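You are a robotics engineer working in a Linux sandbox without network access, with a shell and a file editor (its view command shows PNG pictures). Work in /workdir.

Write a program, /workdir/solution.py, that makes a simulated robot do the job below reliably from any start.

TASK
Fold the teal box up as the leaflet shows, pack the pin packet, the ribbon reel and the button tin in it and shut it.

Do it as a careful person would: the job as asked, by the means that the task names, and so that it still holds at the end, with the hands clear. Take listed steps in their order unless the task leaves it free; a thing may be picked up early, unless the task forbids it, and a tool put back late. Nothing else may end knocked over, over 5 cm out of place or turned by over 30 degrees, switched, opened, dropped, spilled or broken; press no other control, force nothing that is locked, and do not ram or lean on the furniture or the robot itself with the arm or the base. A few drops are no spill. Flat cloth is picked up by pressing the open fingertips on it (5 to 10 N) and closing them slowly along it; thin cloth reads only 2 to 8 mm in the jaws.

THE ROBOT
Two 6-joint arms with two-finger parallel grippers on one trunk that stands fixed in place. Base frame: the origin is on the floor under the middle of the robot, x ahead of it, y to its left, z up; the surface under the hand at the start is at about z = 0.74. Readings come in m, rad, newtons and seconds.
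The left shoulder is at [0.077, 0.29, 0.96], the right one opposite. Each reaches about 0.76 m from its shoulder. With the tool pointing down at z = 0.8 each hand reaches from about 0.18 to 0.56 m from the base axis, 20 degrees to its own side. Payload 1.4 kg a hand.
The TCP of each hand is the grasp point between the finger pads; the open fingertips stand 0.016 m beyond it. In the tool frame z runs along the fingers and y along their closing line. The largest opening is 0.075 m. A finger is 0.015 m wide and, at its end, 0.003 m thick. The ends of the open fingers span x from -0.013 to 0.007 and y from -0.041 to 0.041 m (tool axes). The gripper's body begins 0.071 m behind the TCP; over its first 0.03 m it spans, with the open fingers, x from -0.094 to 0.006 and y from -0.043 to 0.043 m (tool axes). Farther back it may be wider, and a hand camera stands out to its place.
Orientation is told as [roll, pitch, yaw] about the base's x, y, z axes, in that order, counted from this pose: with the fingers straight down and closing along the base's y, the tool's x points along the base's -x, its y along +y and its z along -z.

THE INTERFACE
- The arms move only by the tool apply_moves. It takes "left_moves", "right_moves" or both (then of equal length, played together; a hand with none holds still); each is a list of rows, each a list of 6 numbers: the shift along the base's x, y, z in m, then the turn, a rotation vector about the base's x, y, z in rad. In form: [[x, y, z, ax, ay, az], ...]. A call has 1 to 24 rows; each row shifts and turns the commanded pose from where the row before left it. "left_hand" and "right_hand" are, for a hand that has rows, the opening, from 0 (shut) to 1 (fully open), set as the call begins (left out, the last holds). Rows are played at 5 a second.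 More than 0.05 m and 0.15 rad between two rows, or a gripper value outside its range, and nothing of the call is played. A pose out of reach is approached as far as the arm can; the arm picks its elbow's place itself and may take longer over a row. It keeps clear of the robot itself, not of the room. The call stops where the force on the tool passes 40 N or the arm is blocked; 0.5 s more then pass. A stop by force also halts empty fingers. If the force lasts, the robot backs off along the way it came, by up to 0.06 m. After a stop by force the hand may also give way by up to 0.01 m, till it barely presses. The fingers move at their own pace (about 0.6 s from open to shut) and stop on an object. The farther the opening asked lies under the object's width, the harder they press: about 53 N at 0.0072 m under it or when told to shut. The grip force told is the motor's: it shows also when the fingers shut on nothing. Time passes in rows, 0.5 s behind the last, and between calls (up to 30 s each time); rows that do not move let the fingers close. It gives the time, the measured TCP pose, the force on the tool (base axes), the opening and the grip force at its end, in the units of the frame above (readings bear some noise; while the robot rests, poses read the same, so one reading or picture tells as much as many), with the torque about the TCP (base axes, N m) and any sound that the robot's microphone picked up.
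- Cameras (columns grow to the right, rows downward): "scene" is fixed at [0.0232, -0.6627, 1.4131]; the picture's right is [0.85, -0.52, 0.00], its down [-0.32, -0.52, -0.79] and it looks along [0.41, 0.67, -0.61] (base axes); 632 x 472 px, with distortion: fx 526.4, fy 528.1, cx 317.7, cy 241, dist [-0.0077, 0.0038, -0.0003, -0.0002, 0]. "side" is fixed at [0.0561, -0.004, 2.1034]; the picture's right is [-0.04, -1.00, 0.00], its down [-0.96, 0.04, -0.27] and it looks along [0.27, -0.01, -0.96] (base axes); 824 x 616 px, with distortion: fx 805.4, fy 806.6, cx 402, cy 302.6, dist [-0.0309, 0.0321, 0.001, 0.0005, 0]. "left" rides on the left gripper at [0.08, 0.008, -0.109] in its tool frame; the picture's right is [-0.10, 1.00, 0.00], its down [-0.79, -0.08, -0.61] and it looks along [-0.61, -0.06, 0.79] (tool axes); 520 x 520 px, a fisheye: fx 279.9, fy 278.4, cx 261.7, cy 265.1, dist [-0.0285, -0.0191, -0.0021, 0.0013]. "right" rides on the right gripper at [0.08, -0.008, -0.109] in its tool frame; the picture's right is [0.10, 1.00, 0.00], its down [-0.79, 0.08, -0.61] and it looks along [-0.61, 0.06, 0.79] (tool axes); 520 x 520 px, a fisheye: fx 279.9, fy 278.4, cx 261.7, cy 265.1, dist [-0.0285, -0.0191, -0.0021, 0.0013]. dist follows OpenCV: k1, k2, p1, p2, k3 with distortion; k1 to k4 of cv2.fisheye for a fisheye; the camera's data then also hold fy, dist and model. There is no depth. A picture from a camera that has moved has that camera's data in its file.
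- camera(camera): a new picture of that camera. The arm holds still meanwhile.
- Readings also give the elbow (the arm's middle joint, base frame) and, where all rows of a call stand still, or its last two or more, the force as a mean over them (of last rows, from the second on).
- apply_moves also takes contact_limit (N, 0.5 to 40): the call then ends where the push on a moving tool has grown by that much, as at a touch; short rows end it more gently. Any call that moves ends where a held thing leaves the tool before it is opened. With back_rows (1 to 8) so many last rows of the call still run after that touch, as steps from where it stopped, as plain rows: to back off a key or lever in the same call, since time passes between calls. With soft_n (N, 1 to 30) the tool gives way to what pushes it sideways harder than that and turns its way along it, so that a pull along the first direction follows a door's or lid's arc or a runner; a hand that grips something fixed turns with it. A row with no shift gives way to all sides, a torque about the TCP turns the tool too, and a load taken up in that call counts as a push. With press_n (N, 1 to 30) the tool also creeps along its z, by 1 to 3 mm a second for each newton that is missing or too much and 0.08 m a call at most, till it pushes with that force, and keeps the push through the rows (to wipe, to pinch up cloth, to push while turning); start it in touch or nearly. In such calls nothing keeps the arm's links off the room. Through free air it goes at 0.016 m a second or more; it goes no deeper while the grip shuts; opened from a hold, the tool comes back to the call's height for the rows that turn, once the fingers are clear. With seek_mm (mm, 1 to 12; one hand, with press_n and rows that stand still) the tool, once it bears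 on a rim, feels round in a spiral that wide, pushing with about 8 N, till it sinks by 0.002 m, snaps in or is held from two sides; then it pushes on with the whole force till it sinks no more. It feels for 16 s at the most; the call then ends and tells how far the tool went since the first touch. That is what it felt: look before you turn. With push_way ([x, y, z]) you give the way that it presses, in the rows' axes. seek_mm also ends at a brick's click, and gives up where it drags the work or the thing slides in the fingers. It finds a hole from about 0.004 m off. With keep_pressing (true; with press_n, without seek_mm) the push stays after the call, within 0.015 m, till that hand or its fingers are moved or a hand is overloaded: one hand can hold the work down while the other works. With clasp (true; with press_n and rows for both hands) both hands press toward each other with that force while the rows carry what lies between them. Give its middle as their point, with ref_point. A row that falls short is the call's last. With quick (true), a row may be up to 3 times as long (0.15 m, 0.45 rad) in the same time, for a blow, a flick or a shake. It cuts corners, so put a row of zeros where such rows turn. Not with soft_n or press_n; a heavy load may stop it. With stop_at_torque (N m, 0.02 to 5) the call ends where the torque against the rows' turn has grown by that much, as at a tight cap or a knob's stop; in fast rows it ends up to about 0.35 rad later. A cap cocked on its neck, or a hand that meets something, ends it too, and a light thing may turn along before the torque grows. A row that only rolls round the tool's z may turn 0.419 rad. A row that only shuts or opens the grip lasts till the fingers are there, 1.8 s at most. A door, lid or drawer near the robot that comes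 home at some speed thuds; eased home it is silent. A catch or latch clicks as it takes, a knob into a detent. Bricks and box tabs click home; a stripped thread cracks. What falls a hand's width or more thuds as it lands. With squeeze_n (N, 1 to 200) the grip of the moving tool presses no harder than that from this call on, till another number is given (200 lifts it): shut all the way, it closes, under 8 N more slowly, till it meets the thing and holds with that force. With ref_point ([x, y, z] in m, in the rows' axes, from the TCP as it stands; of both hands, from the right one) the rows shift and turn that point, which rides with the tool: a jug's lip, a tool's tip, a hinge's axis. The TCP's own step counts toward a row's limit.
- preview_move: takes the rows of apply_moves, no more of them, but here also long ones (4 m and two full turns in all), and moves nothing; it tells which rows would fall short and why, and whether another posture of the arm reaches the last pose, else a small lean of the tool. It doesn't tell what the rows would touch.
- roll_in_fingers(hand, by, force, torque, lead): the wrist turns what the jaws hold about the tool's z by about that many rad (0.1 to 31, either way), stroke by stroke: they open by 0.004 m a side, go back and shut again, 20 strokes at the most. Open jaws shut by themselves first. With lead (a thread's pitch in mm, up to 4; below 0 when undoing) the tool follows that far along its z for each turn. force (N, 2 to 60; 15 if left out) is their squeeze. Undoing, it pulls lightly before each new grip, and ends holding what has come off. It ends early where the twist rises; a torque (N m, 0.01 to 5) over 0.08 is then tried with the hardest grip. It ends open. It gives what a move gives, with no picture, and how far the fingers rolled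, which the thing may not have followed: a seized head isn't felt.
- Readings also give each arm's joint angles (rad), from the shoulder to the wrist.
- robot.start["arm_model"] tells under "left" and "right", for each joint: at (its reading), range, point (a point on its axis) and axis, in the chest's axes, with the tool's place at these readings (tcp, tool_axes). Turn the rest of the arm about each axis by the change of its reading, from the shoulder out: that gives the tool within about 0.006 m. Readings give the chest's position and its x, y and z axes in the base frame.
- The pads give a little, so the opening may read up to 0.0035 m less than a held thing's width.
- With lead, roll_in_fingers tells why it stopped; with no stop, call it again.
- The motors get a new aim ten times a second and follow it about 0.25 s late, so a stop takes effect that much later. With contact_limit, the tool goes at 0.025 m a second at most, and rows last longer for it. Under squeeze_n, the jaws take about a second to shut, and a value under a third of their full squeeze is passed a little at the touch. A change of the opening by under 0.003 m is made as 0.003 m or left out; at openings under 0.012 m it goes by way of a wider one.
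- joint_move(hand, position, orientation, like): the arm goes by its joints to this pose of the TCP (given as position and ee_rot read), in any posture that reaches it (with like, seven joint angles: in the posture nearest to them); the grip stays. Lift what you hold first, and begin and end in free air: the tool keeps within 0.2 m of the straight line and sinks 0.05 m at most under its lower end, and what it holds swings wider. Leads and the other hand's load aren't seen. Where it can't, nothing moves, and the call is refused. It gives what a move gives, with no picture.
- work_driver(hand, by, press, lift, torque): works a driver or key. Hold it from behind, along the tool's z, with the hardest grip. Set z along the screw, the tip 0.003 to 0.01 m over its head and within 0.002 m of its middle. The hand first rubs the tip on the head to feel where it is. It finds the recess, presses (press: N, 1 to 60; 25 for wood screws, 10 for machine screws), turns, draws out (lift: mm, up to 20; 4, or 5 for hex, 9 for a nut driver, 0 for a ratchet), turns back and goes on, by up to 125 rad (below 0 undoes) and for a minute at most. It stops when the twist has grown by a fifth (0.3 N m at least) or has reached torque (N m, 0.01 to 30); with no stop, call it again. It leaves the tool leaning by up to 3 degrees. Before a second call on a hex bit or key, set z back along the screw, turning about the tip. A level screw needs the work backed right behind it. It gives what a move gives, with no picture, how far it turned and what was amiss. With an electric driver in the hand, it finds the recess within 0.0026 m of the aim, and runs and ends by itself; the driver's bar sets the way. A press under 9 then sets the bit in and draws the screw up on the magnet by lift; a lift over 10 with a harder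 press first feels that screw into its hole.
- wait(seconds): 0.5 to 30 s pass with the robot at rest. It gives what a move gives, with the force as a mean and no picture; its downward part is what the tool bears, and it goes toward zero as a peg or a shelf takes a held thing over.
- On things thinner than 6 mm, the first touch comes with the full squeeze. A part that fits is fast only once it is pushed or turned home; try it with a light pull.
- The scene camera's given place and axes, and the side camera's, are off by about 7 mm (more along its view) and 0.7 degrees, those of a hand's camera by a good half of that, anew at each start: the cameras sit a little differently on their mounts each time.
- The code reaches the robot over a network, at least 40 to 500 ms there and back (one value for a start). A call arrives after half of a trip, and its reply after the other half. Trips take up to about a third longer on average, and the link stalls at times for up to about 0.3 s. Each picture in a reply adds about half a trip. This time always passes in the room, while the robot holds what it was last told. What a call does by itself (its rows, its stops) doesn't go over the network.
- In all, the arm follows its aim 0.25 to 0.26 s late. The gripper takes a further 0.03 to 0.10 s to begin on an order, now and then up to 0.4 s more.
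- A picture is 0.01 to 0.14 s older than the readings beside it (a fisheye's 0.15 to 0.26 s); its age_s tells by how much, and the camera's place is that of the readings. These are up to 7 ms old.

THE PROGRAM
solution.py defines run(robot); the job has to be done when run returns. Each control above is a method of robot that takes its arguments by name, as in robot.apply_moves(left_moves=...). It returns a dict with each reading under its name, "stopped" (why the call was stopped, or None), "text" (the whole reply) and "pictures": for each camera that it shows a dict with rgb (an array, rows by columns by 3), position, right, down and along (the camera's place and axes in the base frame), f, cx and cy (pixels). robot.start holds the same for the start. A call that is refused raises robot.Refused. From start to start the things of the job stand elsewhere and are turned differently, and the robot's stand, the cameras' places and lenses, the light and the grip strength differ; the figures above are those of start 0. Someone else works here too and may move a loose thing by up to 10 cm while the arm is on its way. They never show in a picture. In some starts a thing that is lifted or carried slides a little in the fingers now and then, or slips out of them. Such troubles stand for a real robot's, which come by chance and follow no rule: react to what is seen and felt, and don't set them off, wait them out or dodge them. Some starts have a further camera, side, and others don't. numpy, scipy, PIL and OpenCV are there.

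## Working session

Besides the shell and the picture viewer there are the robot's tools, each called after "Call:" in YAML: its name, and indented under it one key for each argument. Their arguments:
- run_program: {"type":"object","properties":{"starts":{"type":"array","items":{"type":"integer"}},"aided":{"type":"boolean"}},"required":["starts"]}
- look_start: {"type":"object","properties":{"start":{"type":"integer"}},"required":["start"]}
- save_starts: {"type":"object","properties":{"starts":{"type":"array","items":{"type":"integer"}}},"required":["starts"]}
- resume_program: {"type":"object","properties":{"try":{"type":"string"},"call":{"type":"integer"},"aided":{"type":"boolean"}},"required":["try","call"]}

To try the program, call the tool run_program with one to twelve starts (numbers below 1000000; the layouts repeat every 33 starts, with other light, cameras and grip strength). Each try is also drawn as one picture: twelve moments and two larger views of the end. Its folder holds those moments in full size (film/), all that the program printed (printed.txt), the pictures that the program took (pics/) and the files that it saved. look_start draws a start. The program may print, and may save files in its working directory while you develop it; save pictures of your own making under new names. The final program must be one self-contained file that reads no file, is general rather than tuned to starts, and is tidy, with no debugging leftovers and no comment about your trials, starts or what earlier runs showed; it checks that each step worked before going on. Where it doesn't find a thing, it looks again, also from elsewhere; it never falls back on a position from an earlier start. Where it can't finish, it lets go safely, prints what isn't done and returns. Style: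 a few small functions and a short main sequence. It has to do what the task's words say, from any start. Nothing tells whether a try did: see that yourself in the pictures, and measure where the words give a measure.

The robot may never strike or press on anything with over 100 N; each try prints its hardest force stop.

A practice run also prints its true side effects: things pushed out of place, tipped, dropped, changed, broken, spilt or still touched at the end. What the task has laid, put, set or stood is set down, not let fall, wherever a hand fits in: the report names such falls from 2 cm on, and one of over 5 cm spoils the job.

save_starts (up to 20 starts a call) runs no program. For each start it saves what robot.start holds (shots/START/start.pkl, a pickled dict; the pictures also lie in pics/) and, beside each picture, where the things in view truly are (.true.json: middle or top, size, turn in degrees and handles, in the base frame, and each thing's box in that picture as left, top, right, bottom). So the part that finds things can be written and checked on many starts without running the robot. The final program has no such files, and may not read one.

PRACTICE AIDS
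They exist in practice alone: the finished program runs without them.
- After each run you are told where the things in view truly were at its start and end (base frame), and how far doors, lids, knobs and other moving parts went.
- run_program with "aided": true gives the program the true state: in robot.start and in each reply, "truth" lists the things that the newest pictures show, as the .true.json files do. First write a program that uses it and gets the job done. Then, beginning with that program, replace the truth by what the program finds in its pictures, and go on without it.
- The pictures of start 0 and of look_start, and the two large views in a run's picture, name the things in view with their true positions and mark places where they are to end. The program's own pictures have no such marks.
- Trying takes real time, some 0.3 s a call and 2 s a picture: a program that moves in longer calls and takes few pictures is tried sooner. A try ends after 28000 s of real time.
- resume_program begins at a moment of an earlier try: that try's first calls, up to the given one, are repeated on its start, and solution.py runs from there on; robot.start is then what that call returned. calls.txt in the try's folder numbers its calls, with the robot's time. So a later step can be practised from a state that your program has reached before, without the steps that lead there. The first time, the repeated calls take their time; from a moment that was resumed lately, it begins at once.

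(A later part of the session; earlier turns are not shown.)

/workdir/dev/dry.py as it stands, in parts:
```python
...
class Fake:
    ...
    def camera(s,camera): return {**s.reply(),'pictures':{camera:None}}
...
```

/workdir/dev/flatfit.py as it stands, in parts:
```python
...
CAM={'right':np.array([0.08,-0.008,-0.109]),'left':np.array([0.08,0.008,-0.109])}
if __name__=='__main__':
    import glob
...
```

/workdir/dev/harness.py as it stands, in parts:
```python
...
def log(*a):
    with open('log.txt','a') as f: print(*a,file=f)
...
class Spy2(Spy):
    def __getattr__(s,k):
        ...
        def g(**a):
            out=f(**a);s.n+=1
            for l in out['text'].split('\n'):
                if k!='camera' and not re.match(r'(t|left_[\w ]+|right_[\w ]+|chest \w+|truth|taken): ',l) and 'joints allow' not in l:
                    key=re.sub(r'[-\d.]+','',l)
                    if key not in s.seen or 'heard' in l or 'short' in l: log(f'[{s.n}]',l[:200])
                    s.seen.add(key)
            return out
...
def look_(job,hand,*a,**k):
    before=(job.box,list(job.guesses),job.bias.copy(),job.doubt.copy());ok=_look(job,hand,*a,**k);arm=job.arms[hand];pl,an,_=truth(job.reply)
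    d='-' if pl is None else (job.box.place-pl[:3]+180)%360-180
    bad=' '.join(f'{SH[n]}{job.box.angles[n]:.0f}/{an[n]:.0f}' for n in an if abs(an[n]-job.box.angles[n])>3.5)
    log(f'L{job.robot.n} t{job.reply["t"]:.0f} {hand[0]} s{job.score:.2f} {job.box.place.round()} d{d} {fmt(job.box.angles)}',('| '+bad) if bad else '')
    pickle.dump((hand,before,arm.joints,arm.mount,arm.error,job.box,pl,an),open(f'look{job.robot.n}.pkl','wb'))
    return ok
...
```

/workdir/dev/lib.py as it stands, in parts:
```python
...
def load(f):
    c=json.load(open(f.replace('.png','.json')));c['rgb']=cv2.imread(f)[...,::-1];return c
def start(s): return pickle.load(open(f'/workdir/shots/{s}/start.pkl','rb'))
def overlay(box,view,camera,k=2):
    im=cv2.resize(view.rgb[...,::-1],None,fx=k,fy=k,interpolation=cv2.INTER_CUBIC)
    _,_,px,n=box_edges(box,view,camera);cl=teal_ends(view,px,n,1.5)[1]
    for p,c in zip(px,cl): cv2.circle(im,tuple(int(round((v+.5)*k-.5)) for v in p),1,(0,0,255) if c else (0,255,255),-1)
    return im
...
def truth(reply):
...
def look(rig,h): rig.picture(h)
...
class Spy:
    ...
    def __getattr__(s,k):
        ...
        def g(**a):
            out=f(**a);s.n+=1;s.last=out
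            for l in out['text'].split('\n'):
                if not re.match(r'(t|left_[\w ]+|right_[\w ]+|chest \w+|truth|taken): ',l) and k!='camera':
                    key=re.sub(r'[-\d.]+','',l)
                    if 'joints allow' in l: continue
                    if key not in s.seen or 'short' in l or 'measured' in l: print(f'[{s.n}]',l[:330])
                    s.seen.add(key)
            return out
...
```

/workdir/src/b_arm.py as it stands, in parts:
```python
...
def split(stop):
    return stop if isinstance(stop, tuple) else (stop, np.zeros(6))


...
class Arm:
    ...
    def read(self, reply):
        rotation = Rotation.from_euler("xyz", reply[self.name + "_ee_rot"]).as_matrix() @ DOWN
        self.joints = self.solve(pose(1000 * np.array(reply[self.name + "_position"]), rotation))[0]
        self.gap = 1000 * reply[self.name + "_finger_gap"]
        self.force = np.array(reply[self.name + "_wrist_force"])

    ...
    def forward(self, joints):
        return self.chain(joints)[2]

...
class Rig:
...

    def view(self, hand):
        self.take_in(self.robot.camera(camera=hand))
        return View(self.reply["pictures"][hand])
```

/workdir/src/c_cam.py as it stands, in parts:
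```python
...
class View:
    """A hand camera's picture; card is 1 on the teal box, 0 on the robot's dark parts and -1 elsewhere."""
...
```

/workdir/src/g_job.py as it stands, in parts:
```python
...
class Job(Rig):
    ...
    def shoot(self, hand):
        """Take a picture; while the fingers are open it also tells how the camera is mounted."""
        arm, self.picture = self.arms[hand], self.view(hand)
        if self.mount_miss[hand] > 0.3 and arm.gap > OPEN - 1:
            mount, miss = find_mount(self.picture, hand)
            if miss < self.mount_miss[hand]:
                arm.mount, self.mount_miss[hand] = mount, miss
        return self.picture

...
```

Call:
run_program:
  starts: [26,0,17]
  aided: true

```text
start 26: the program crashed; ended at 10 s after 7 calls; force stops 0; side effects: none; picture: runs/068_start26/film.png
truly, at the start (base frame, m): teal box middle [0.429, -0.182, 0.741], turned -87.0 degrees; pin packet middle [0.438, 0.128, 0.756], turned -87.0 degrees; teal box inside top [0.431, -0.182, 0.743], turned -87.0 degrees; ribbon reel middle [0.363, 0.122, 0.756], turned 90.0 degrees; button tin middle [0.287, 0.131, 0.756], turned -98.0 degrees; teal box left front ear middle [0.323, -0.085, 0.741], turned to -0.0 degrees (shut 90.0, open 0.0); goods tray middle [0.363, 0.127, 0.745], turned -90.0 degrees; teal box wall top middle [0.306, -0.189, 0.741], turned to -0.0 degrees (shut 90.0, open 0.0); teal box front wall middle [0.331, -0.188, 0.741], turned to -0.0 degrees (shut 90.0, open 0.0); teal box inner wall middle [0.282, -0.191, 0.741], turned to 0.0 degrees (shut 90.0, open 0.0); teal box left side middle [0.423, -0.079, 0.741], turned to 0.0 degrees (shut 90.0, open 0.0); teal box right front ear middle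 [0.335, -0.291, 0.741], turned to -0.0 degrees (shut 90.0, open 0.0); teal box right side middle [0.435, -0.285, 0.741], turned to 0.0 degrees (shut 90.0, open 0.0); teal box left back ear middle [0.521, -0.074, 0.741], turned to 0.0 degrees (shut 90.0, open 0.0); teal box back wall middle [0.527, -0.177, 0.741], turned to -0.0 degrees (shut 90.0, open 0.0); teal box right back ear middle [0.533, -0.28, 0.741], turned to 0.0 degrees (shut 90.0, open 0.0)
truly, at the end (base frame, m): teal box middle [0.429, -0.182, 0.741], turned -87.0 degrees; pin packet middle [0.438, 0.128, 0.756], turned -87.0 degrees; teal box inside top [0.431, -0.182, 0.743], turned -87.0 degrees; ribbon reel middle [0.363, 0.122, 0.756], turned 90.0 degrees; button tin middle [0.287, 0.131, 0.756], turned -98.0 degrees; teal box inner wall middle [0.282, -0.191, 0.741], turned to 0.0 degrees (shut 90.0, open 0.0); teal box wall top middle [0.306, -0.189, 0.741], turned to -0.0 degrees (shut 90.0, open 0.0); teal box front wall middle [0.331, -0.188, 0.741], turned to -0.0 degrees (shut 90.0, open 0.0); goods tray middle [0.363, 0.127, 0.745], turned -90.0 degrees; teal box right front ear middle [0.335, -0.291, 0.741], turned to -0.0 degrees (shut 90.0, open 0.0); teal box left front ear middle [0.323, -0.085, 0.741], turned to -0.0 degrees (shut 90.0, open 0.0); teal box right side middle [0.435, -0.285, 0.741], turned to 0.0 degrees (shut 90.0, open 0.0); teal box left side middle [0.423, -0.079, 0.741], turned to 0.0 degrees (shut 90.0, open 0.0); teal box back wall middle [0.527, -0.177, 0.741], turned to -0.0 degrees (shut 90.0, open 0.0); teal box right back ear middle [0.533, -0.28, 0.741], turned to 0.0 degrees (shut 90.0, open 0.0); teal box left back ear middle [0.521, -0.074, 0.741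], turned to 0.0 degrees (shut 90.0, open 0.0)
truly, parts that move: teal box left front ear turns from 90 (shut) to 0 (open) degrees: -0 at the start, -0 to -0 on the way, -0 at the end; teal box wall top turns from 90 (shut) to 0 (open) degrees: -0 at the start, -0 to -0 on the way, -0 at the end; teal box front wall turns from 90 (shut) to 0 (open) degrees: -0 at the start, -0 to -0 on the way, -0 at the end; teal box inner wall turns from 90 (shut) to 0 (open) degrees: 0 at the start, 0 to 0 on the way, 0 at the end; teal box left side turns from 90 (shut) to 0 (open) degrees: 0 at the start, 0 to 0 on the way, 0 at the end; teal box right front ear turns from 90 (shut) to 0 (open) degrees: -0 at the start, -0 to -0 on the way, -0 at the end; teal box right side turns from 90 (shut) to 0 (open) degrees: 0 at the start, 0 to 0 on the way, 0 at the end; teal box left back ear turns from 90 (shut) to 0 (open) degrees: 0 at the start, 0 to 0 on the way, 0 at the end
FAILED KeyError('left_ee_rot')
Traceback (most recent call last):
  File "solution.py", line 4, in run
    go(begin(robot),survey,fold_sides)
    ~~^^^^^^^^^^^^^^^^^^^^^^^^^^^^^^^^
  File "/workdir/dev/harness.py", line 48, in go
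    print(f't{job.reply["t"]:.0f}',fmt(job.box.angles))
              ~~~~~~~~~^^^^^
KeyError: 't'

start 0: the program crashed; ended at 9 s after 7 calls; force stops 0; side effects: none; picture: runs/068_start0/film.png
truly, at the start (base frame, m): teal box middle [0.394, -0.15, 0.741], turned -110.0 degrees; pin packet middle [0.333, 0.212, 0.756], turned 30.0 degrees; teal box inside top [0.395, -0.15, 0.743], turned -110.0 degrees; ribbon reel middle [0.371, 0.147, 0.756], turned -153.0 degrees; button tin middle [0.397, 0.075, 0.756], turned 19.0 degrees; goods tray middle [0.366, 0.145, 0.745], turned 27.0 degrees; teal box inner wall middle [0.255, -0.098, 0.741], turned to 0.0 degrees (shut 90.0, open 0.0); teal box wall top middle [0.278, -0.107, 0.741], turned to -0.0 degrees (shut 90.0, open 0.0); teal box front wall middle [0.302, -0.115, 0.741], turned to -0.0 degrees (shut 90.0, open 0.0); teal box left front ear middle [0.336, -0.018, 0.741], turned to -0.0 degrees (shut 90.0, open 0.0); teal box right front ear middle [0.264, -0.211, 0.741], turned to -0.0 degrees (shut 90.0, open 0.0); teal box left side middle [0.43, -0.053, 0.741], turned to 0.0 degrees (shut 90.0, open 0.0); teal box right side middle [0.358, -0.246, 0.741], turned to 0.0 degrees (shut 90.0, open 0.0); teal box back wall middle [0.486, -0.184, 0.741], turned to -0.0 degrees (shut 90.0, open 0.0); teal box left back ear middle [0.521, -0.087, 0.741], turned to 0.0 degrees (shut 90.0, open 0.0); teal box right back ear middle [0.449, -0.28, 0.741], turned to 0.0 degrees (shut 90.0, open 0.0)
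truly, at the end (base frame, m): teal box middle [0.394, -0.15, 0.741], turned -110.0 degrees; pin packet middle [0.333, 0.212, 0.756], turned 30.0 degrees; teal box inside top [0.395, -0.15, 0.743], turned -110.0 degrees; ribbon reel middle [0.371, 0.147, 0.756], turned -153.0 degrees; button tin middle [0.397, 0.075, 0.756], turned 19.0 degrees; teal box right front ear middle [0.264, -0.211, 0.741], turned to -0.0 degrees (shut 90.0, open 0.0); teal box right side middle [0.358, -0.246, 0.741], turned to 0.0 degrees (shut 90.0, open 0.0); teal box front wall middle [0.302, -0.115, 0.741], turned to -0.0 degrees (shut 90.0, open 0.0); teal box wall top middle [0.278, -0.107, 0.741], turned to -0.0 degrees (shut 90.0, open 0.0); goods tray middle [0.366, 0.145, 0.745], turned 27.0 degrees; teal box inner wall middle [0.255, -0.098, 0.741], turned to 0.0 degrees (shut 90.0, open 0.0); teal box right back ear middle [0.449, -0.28, 0.741], turned to 0.0 degrees (shut 90.0, open 0.0); teal box left front ear middle [0.336, -0.018, 0.741], turned to -0.0 degrees (shut 90.0, open 0.0); teal box back wall middle [0.486, -0.184, 0.741], turned to -0.0 degrees (shut 90.0, open 0.0); teal box left side middle [0.43, -0.053, 0.741], turned to 0.0 degrees (shut 90.0, open 0.0); teal box left back ear middle [0.521, -0.087, 0.741], turned to 0.0 degrees (shut 90.0, open 0.0)
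truly, parts that move: teal box inner wall turns from 90 (shut) to 0 (open) degrees: 0 at the start, 0 to 0 on the way, 0 at the end; teal box wall top turns from 90 (shut) to 0 (open) degrees: -0 at the start, -0 to -0 on the way, -0 at the end; teal box front wall turns from 90 (shut) to 0 (open) degrees: -0 at the start, -0 to -0 on the way, -0 at the end; teal box left front ear turns from 90 (shut) to 0 (open) degrees: -0 at the start, -0 to -0 on the way, -0 at the end; teal box right front ear turns from 90 (shut) to 0 (open) degrees: -0 at the start, -0 to -0 on the way, -0 at the end; teal box left side turns from 90 (shut) to 0 (open) degrees: 0 at the start, 0 to 0 on the way, 0 at the end; teal box right side turns from 90 (shut) to 0 (open) degrees: 0 at the start, 0 to 0 on the way, 0 at the end; teal box back wall turns from 90 (shut) to 0 (open) degrees: -0 at the start, -0 to -0 on the way, -0 at the end
FAILED KeyError('left_ee_rot')
Traceback (most recent call last):
  File "solution.py", line 4, in run
    go(begin(robot),survey,fold_sides)
    ~~^^^^^^^^^^^^^^^^^^^^^^^^^^^^^^^^
  File "/workdir/dev/harness.py", line 48, in go
    print(f't{job.reply["t"]:.0f}',fmt(job.box.angles))
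              ~~~~~~~~~^^^^^
KeyError: 't'

start 17: the program crashed; ended at 10 s after 8 calls; force stops 0; side effects: none; picture: runs/068_start17/film.png
truly, at the start (base frame, m): teal box middle [0.517, -0.194, 0.741], turned 163.0 degrees; pin packet middle [0.442, 0.184, 0.756], turned 54.0 degrees; teal box inside top [0.517, -0.196, 0.743], turned 163.0 degrees; ribbon reel middle [0.503, 0.141, 0.756], turned -129.0 degrees; button tin middle [0.557, 0.086, 0.756], turned 43.0 degrees; teal box right side middle [0.419, -0.164, 0.741], turned to 0.0 degrees (shut 90.0, open 0.0); teal box right front ear middle [0.448, -0.068, 0.741], turned to -0.0 degrees (shut 90.0, open 0.0); teal box right back ear middle [0.39, -0.257, 0.741], turned to 0.0 degrees (shut 90.0, open 0.0); teal box front wall middle [0.546, -0.101, 0.741], turned to -0.0 degrees (shut 90.0, open 0.0); teal box wall top middle [0.554, -0.077, 0.741], turned to -0.0 degrees (shut 90.0, open 0.0); teal box right lid wing middle [0.371, -0.352, 0.741], turned to 0.0 degrees (shut 90.0, open 0.0); teal box back wall middle [0.488, -0.288, 0.741], turned to -0.0 degrees (shut 90.0, open 0.0); teal box inner wall middle [0.561, -0.053, 0.741], turned to 0.0 degrees (shut 90.0, open 0.0); yellow t-shirt middle [0.641, 0.407, 0.772], its own corners (two of the hem, then the upper outer ends) [[0.637, 0.486, 0.741], [0.645, 0.414, 0.741], [0.543, 0.358, 0.741], [0.718, 0.462, 0.741]], the middle of its top edge [0.618, 0.323, 0.745], 20% lying open; teal box lid middle [0.461, -0.377, 0.741], turned to 0.0 degrees (shut 90.0, open 0.0); goods tray middle [0.5, 0.137, 0.745], turned 51.0 degrees
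truly, at the end (base frame, m): teal box middle [0.517, -0.194, 0.741], turned 163.0 degrees; pin packet middle [0.442, 0.184, 0.756], turned 54.0 degrees; teal box inside top [0.517, -0.196, 0.743], turned 163.0 degrees; ribbon reel middle [0.503, 0.141, 0.756], turned -129.0 degrees; button tin middle [0.557, 0.086, 0.756], turned 43.0 degrees; teal box right back ear middle [0.39, -0.257, 0.741], turned to 0.0 degrees (shut 90.0, open 0.0); teal box right side middle [0.419, -0.164, 0.741], turned to 0.0 degrees (shut 90.0, open 0.0); teal box right lid wing middle [0.371, -0.352, 0.741], turned to 0.0 degrees (shut 90.0, open 0.0); teal box right front ear middle [0.448, -0.068, 0.741], turned to -0.0 degrees (shut 90.0, open 0.0); goods tray middle [0.5, 0.137, 0.745], turned 51.0 degrees; teal box back wall middle [0.488, -0.288, 0.741], turned to -0.0 degrees (shut 90.0, open 0.0); teal box lid middle [0.461, -0.377, 0.741], turned to 0.0 degrees (shut 90.0, open 0.0); teal box front wall middle [0.546, -0.101, 0.741], turned to -0.0 degrees (shut 90.0, open 0.0); teal box wall top middle [0.554, -0.077, 0.741], turned to -0.0 degrees (shut 90.0, open 0.0); teal box lid flap middle [0.435, -0.462, 0.741], turned to 0.0 degrees (shut 90.0, open 0.0); teal box inner wall middle [0.561, -0.053, 0.741], turned to 0.0 degrees (shut 90.0, open 0.0)
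truly, parts that move: teal box right side turns from 90 (shut) to 0 (open) degrees: 0 at the start, 0 to 0 on the way, 0 at the end; teal box right front ear turns from 90 (shut) to 0 (open) degrees: -0 at the start, -0 to -0 on the way, -0 at the end; teal box right back ear turns from 90 (shut) to 0 (open) degrees: 0 at the start, 0 to 0 on the way, 0 at the end; teal box front wall turns from 90 (shut) to 0 (open) degrees: -0 at the start, -0 to -0 on the way, -0 at the end; teal box wall top turns from 90 (shut) to 0 (open) degrees: -0 at the start, -0 to -0 on the way, -0 at the end; teal box right lid wing turns from 90 (shut) to 0 (open) degrees: 0 at the start, 0 to 0 on the way, 0 at the end; teal box back wall turns from 90 (shut) to 0 (open) degrees: -0 at the start, -0 to -0 on the way, -0 at the end; teal box inner wall turns from 90 (shut) to 0 (open) degrees: 0 at the start, 0 to 0 on the way, 0 at the end
FAILED KeyError('left_ee_rot')
Traceback (most recent call last):
  File "solution.py", line 4, in run
    go(begin(robot),survey,fold_sides)
    ~~^^^^^^^^^^^^^^^^^^^^^^^^^^^^^^^^
  File "/workdir/dev/harness.py", line 48, in go
    print(f't{job.reply["t"]:.0f}',fmt(job.box.angles))
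              ~~~~~~~~~^^^^^
KeyError: 't'
```

```bash
cd /workdir; python3 - <<'E'
s=open('src/b_arm.py').read()
s=s[:s.index('\n    def view(self, hand):')]
open('src/b_arm.py','w').write(s)
s=open('src/g_job.py').read()
s=s.replace("self.view(hand)",'View(self.robot.camera(camera=hand)["pictures"][hand])')
open('src/g_job.py','w').write(s)
s=open('dev/harness.py').read()
s=s.replace("out=f(**a);s.n+=1\n","out=f(**a);s.n+=1;s.last=out\n").replace("pl,an,_=truth(job.reply)","pl,an,_=truth(job.robot.last)")
open('dev/harness.py','w').write(s)
E
cat > dev/lg.sh <<'E'
#!/bin/bash
# lg.sh RUN START [grep pattern]
cut -c1-${W:-190} /workdir/runs/$1_start$2/log.txt | grep -a "${3:-.}" | sed 's/\. /  /g; s/\.\]/]/g; s/\[ */[/g; s/  */ /g; s/ \]/]/g'
E
chmod +x dev/lg.sh
```

```text
(no output)
```

Call:
run_program:
  starts: [0]
  aided: true

```text
start 0: the program ran to its end; ended at 228 s after 101 calls; force stops 0; side effects: none; picture: runs/069_start0/film.png
truly, at the start (base frame, m): teal box middle [0.394, -0.15, 0.741], turned -110.0 degrees; pin packet middle [0.333, 0.212, 0.756], turned 30.0 degrees; teal box inside top [0.395, -0.15, 0.743], turned -110.0 degrees; ribbon reel middle [0.371, 0.147, 0.756], turned -153.0 degrees; button tin middle [0.397, 0.075, 0.756], turned 19.0 degrees; goods tray middle [0.366, 0.145, 0.745], turned 27.0 degrees; teal box inner wall middle [0.255, -0.098, 0.741], turned to 0.0 degrees (shut 90.0, open 0.0); teal box wall top middle [0.278, -0.107, 0.741], turned to -0.0 degrees (shut 90.0, open 0.0); teal box front wall middle [0.302, -0.115, 0.741], turned to -0.0 degrees (shut 90.0, open 0.0); teal box left front ear middle [0.336, -0.018, 0.741], turned to -0.0 degrees (shut 90.0, open 0.0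); teal box right front ear middle [0.264, -0.211, 0.741], turned to -0.0 degrees (shut 90.0, open 0.0); teal box left side middle [0.43, -0.053, 0.741], turned to 0.0 degrees (shut 90.0, open 0.0); teal box right side middle [0.358, -0.246, 0.741], turned to 0.0 degrees (shut 90.0, open 0.0); teal box back wall middle [0.486, -0.184, 0.741], turned to -0.0 degrees (shut 90.0, open 0.0); teal box left back ear middle [0.521, -0.087, 0.741], turned to 0.0 degrees (shut 90.0, open 0.0); teal box right back ear middle [0.449, -0.28, 0.741], turned to 0.0 degrees (shut 90.0, open 0.0)
truly, at the end (base frame, m): teal box middle [0.394, -0.149, 0.741], turned -110.0 degrees; pin packet middle [0.333, 0.212, 0.756], turned 30.0 degrees; teal box inside top [0.396, -0.15, 0.743], turned -110.0 degrees; ribbon reel middle [0.371, 0.147, 0.756], turned -153.0 degrees; button tin middle [0.397, 0.075, 0.756], turned 19.0 degrees; teal box left side middle [0.43, -0.053, 0.742], turned to 0.1 degrees (shut 90.0, open 0.0); teal box left front ear middle [0.336, -0.018, 0.742], turned to 0.0 degrees (shut 90.0, open 0.0); teal box left back ear middle [0.522, -0.087, 0.742], turned to 0.1 degrees (shut 90.0, open 0.0); teal box front wall middle [0.302, -0.115, 0.742], turned to 0.0 degrees (shut 90.0, open 0.0); teal box back wall middle [0.487, -0.183, 0.742], turned to 0.1 degrees (shut 90.0, open 0.0); teal box wall top middle [0.279, -0.107, 0.742], turned to -0.0 degrees (shut 90.0, open 0.0); teal box inner wall middle [0.256, -0.098, 0.742], turned to -0.0 degrees (shut 90.0, open 0.0); teal box left lid wing middle [0.609, -0.129, 0.742], turned to 0.0 degrees (shut 90.0, open 0.0); teal box right side middle [0.359, -0.246, 0.742], turned to 0.0 degrees (shut 90.0,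 open 0.0); goods tray middle [0.366, 0.145, 0.745], turned 27.0 degrees; teal box lid middle [0.574, -0.215, 0.742], turned to -0.1 degrees (shut 90.0, open 0.0)
truly, parts that move: teal box inner wall turns from 90 (shut) to 0 (open) degrees: 0 at the start, 0 to 0 on the way, -0 at the end; teal box wall top turns from 90 (shut) to 0 (open) degrees: -0 at the start, -0 to -0 on the way, -0 at the end; teal box front wall turns from 90 (shut) to 0 (open) degrees: -0 at the start, -0 to -0 on the way, 0 at the end; teal box left front ear turns from 90 (shut) to 0 (open) degrees: -0 at the start, -0 to -0 on the way, 0 at the end; teal box right front ear turns from 90 (shut) to 0 (open) degrees: -0 at the start, -0 to -0 on the way, -0 at the end; teal box left side turns from 90 (shut) to 0 (open) degrees: 0 at the start, 0 to 0.9 on the way, 0.1 at the end; teal box right side turns from 90 (shut) to 0 (open) degrees: 0 at the start, 0 to 0 on the way, 0 at the end; teal box back wall turns from 90 (shut) to 0 (open) degrees: -0 at the start, -0 to 0.1 on the way, 0.1 at the end
FAILED Trouble('the left side does not stay folded')
t228 LS7
```

```bash
cd /workdir; dev/lg.sh 069 0 | head -90
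```

```text
L6 t7 r s0.94 [394 -146 -109] d[0.3 4.3 0.9] 
L10 t12 r s0.94 [395 -150 -111] d[0.6 0.5 -0.8] 
L15 t18 l s0.87 [391 -147 -110] d[-3.2 3 0.4] 
L17 t24 l s0.95 [390 -146 -110] d[-3.8 3.8 0.5] 
mark survey: call 18 t30
L21 t34 r s0.87 [391 -146 -110] d[-3.5 4 0.5] 
 m22 stroke r tip[-95 -3 11] off[1 -3 2] g75 f[1 -1 -0] [394 -150 -110] 
 m23 level r tip[-96 -1 1] off[1 -1 -0] g75 f[-1 -0 18] [394 -150 -110] 
 m24 stroke r tip[-95 -1 2] off[-13 -1 1] g75 f[-2 -0 24] [394 -150 -110] 
 m25 stroke r tip[-91 -1 2] off[-8 -1 1] g66 f[-0 -1 25] [394 -150 -110] 
 m26 stroke r tip[-82 -3 17] off[2 -3 -2] g64 f[-2 -0 22] [394 -150 -110] 
 m27 stroke r tip[-97 -2 9] off[1 -2 3] g75 f[1 -2 2] [394 -150 -110] 
 m28 stroke r tip[-103 4 67] off[-2 4 5] g75 f[2 -2 0] [394 -150 -110] 
L29 t49 r s0.87 [391 -146 -109] d[-3.3 4.3 0.6] LS6 | LS6/0
 m30 stroke r tip[-93 -2 10] off[4 -2 1] g75 f[-1 -0 1] [394 -150 -110] 
 m31 level r tip[-94 -0 2] off[3 -0 0] g75 f[-0 1 21] [394 -150 -110] 
 m32 stroke r tip[-93 0 2] off[-11 0 0] g75 f[-2 -0 26] [394 -150 -110] 
 m33 stroke r tip[-90 1 2] off[-8 1 1] g67 f[-2 0 26] [394 -150 -110] 
 m34 stroke r tip[-80 -1 16] off[2 -1 -2] g63 f[-1 -0 22] [394 -150 -110] 
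 m35 stroke r tip[-96 -1 9] off[1 -1 2] g75 f[2 -1 2] [394 -150 -110] 
 m36 stroke r tip[-100 3 65] off[-1 3 3] g75 f[2 -2 -1] [394 -150 -110] 
L37 t70 r s0.83 [391 -145 -109] d[-3.2 4.6 0.6] LS7 | LS7/0
 m38 stroke r tip[-92 -1 9] off[4 -1 -0] g75 f[-1 -1 2] [394 -150 -110] 
 m39 level r tip[-93 1 2] off[3 1 0] g75 f[2 -1 20] [394 -150 -110] 
 m40 stroke r tip[-93 1 2] off[-11 1 1] g75 f[-2 1 25] [394 -150 -110] 
 m41 stroke r tip[-90 2 2] off[-8 2 1] g67 f[0 -1 26] [394 -150 -110] 
 m42 stroke r tip[-80 -1 17] off[2 -1 -2] g63 f[-1 0 22] [394 -150 -110] 
 m43 stroke r tip[-96 -0 9] off[1 -0 2] g75 f[1 -2 1] [394 -150 -110] 
 m44 stroke r tip[-100 2 63] off[-1 2 2] g75 f[2 -2 0] [394 -150 -110] 
L45 t90 r s0.82 [391 -145 -109] d[-3.1 4.7 0.6] LS7 | LS7/1
 m46 stroke r tip[-92 -2 9] off[4 -2 -0] g75 f[-0 -0 1] [394 -150 -110] 
 m47 level r tip[-94 -0 2] off[2 -0 0] g75 f[0 1 22] [394 -150 -110] 
 m48 stroke r tip[-93 0 2] off[-11 0 1] g75 f[-3 1 26] [394 -150 -110] 
 m49 stroke r tip[-90 0 2] off[-7 0 1] g67 f[-2 1 26] [394 -150 -110] 
 m50 stroke r tip[-80 -1 17] off[2 -1 -2] g63 f[-1 0 22] [394 -150 -110] 
 m51 stroke r tip[-96 -2 9] off[0 -2 3] g75 f[1 -0 4] [394 -150 -110] 
 m52 stroke r tip[-99 1 63] off[1 1 1] g75 f[2 -2 0] [394 -150 -110] 
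L53 t110 r s0.84 [391 -145 -109] d[-2.9 4.9 0.6] LS7 | LS7/0
 m54 stroke r tip[-93 -1 10] off[4 -1 0] g75 f[-1 -0 1] [394 -150 -110] 
 m55 level r tip[-94 1 2] off[2 1 1] g75 f[1 -1 21] [394 -150 -110] 
 m56 stroke r tip[-93 1 2] off[-11 1 0] g75 f[-2 1 26] [394 -150 -110] 
 m57 stroke r tip[-90 2 2] off[-8 2 1] g67 f[-1 -0 25] [394 -150 -110] 
 m58 stroke r tip[-80 -0 17] off[2 -0 -2] g63 f[-1 -1 21] [394 -150 -110] 
 m59 stroke r tip[-96 -1 9] off[1 -1 3] g75 f[3 -2 1] [394 -150 -110] 
 m60 stroke r tip[-99 -0 61] off[1 -0 -0] g75 f[3 -2 0] [394 -150 -110] 
L61 t131 r s0.83 [391 -145 -109] d[-2.8 5 0.6] LS7 | LS7/0
 m62 stroke r tip[-92 -3 8] off[4 -3 -1] g75 f[-0 -0 0] [394 -150 -110] 
 m63 level r tip[-93 -1 2] off[3 -1 1] g75 f[2 -0 19] [394 -150 -110] 
 m64 stroke r tip[-92 -1 2] off[-10 -1 1] g75 f[-2 -0 25] [394 -150 -110] 
 m65 stroke r tip[-89 -1 2] off[-7 -1 1] g68 f[-2 1 25] [394 -150 -110] 
 m66 stroke r tip[-78 -2 17] off[3 -2 -2] g61 f[-1 0 22] [394 -150 -110] 
 m67 stroke r tip[-95 -2 9] off[1 -2 3] g75 f[2 -2 2] [394 -150 -110] 
 m68 stroke r tip[-99 1 61] off[-0 1 0] g75 f[3 -2 0] [394 -150 -110] 
L69 t151 r s0.86 [391 -145 -109] d[-2.7 5.1 0.7] LS8 | LS8/1
 m70 stroke r tip[-90 -2 8] off[6 -2 -1] g75 f[0 -1 0] [394 -150 -110] 
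 m71 level r tip[-93 1 1] off[3 1 0] g75 f[2 -1 21] [394 -150 -110] 
 m72 stroke r tip[-92 1 2] off[-10 1 1] g75 f[-2 1 26] [394 -150 -110] 
 m73 stroke r tip[-89 1 2] off[-7 1 1] g68 f[-1 0 26] [394 -150 -110] 
 m74 stroke r tip[-78 -1 16] off[3 -1 -2] g60 f[-1 0 22] [394 -150 -110] 
 m75 stroke r tip[-95 -1 9] off[0 -1 3] g75 f[2 -1 2] [394 -150 -110] 
 m76 stroke r tip[-99 0 62] off[-0 0 0] g75 f[3 -1 -0] [394 -150 -110] 
L77 t171 r s0.82 [391 -145 -109] d[-2.8 5.2 0.7] LS8 | LS8/1
 m78 stroke r tip[-92 -1 9] off[4 -1 -0] g75 f[1 -0 0] [394 -150 -110] 
 m79 level r tip[-94 1 2] off[2 1 0] g75 f[0 -0 22] [394 -150 -110] 
 m80 stroke r tip[-93 1 2] off[-11 1 1] g75 f[-2 -0 26] [394 -150 -110] 
 m81 stroke r tip[-90 1 2] off[-8 1 1] g67 f[-1 1 26] [394 -150 -110] 
 m82 stroke r tip[-79 0 17] off[2 0 -2] g62 f[-2 1 22] [394 -150 -110] 
 m83 stroke r tip[-96 -0 9] off[0 -0 3] g75 f[1 -1 3] [394 -150 -110] 
 m84 stroke r tip[-100 0 62] off[0 0 1] g75 f[2 -2 -0] [394 -150 -110] 
L85 t191 r s0.85 [391 -145 -109] d[-2.9 4.9 0.7] LS4 | LS4/0
 m86 stroke r tip[-94 -1 7] off[3 -1 -2] g75 f[-1 0 1] [394 -150 -110] 
 m87 level r tip[-94 -1 1] off[3 -1 -0] g75 f[1 -1 20] [394 -150 -110] 
 m88 stroke r tip[-93 -0 2] off[-11 -0 1] g75 f[-2 -0 25] [394 -150 -110] 
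 m89 stroke r tip[-90 -0 2] off[-7 -0 1] g67 f[-1 -1 24] [394 -149 -110] 
 m90 stroke r tip[-79 -2 17] off[3 -2 -2] g63 f[-1 -0 22] [394 -149 -110] 
 m91 stroke r tip[-96 -2 8] off[1 -2 2] g75 f[1 -2 2] [394 -149 -110] 
 m92 stroke r tip[-100 1 61] off[-1 1 -1] g75 f[2 -1 0] [394 -149 -110] 
L93 t208 r s0.87 [392 -145 -109] d[-2.5 4.1 0.7] LS8 | LS8/0
 m94 stroke r tip[-92 -3 9] off[4 -3 -0] g75 f[1 0 0] [394 -149 -110] 
 m95 level r tip[-93 -2 2] off[3 -2 0] g74 f[1 0 21] [394 -149 -110] 
 m96 stroke r tip[-92 -1 2] off[-10 -1 1] g75 f[-3 1 26] [394 -149 -110] 
 m97 stroke r tip[-90 -1 2] off[-8 -1 1] g68 f[-3 -0 25] [394 -149 -110] 
 m98 stroke r tip[-78 -3 16] off[3 -3 -2] g61 f[-1 1 22] [394 -149 -110] 
 m99 stroke r tip[-96 -3 8] off[1 -3 2] g75 f[2 -1 4] [394 -149 -110] 
 m100 stroke r tip[-100 1 62] off[-1 1 1] g75 f[3 -2 0] [394 -149 -110] 
L101 t228 r s0.81 [392 -145 -109] d[-2.4 4.3 0.7] LS7 | LS7/0
FAILED the left side does not stay folded
```

```bash
cd /workdir; cat > dev/ov.py <<'E'
"ov.py RUN START n n n... : overlays of looks"
from lib import *
import sys
d=f'/workdir/runs/{int(sys.argv[1]):03d}_start{sys.argv[2]}/';ims=[]
def pic(d,n):
    L=pickle.load(open(d+f'look{n}.pkl','rb'));hand=L[0]
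    fs=sorted(glob.glob(d+'look*.pkl'),key=lambda f:int(re.findall(r'look(\d+)',f)[0]));ps=sorted([p for p in glob.glob(d+'pics/*.png') if not p.split('/')[-1].startswith('000') and ('left' in p or 'right' in p)],key=lambda p:int(p.split('/')[-1].split('_')[0]))
    return L,View(load(ps[fs.index(d+f'look{n}.pkl')]))
if __name__=='__main__':
    for n in sys.argv[3:]:
        (hand,before,q,mount,err,box,pl,an),v=pic(d,n);a=Arm(hand,start(int(sys.argv[2])%33))
        K=int(os.environ.get('K',2));im=overlay(box,v,a.forward(q+err)@mount,K)[:400*K];cv2.putText(im,n,(5,25),0,.8,(255,255,255),2);ims.append(im)
    while len(ims)%2 and len(ims)>1: ims.append(0*ims[0])
    cv2.imwrite('/workdir/view/o.png',np.vstack([np.hstack(ims[i:i+2]) for i in range(0,len(ims),2)]))
E
ls runs/069_start0/pics | head -8; cd dev; python3 ov.py 69 0 37
```

```text
000_left.json
000_left.png
000_right.json
000_right.png
000_scene.json
000_scene.png
000_side.json
000_side.png
```

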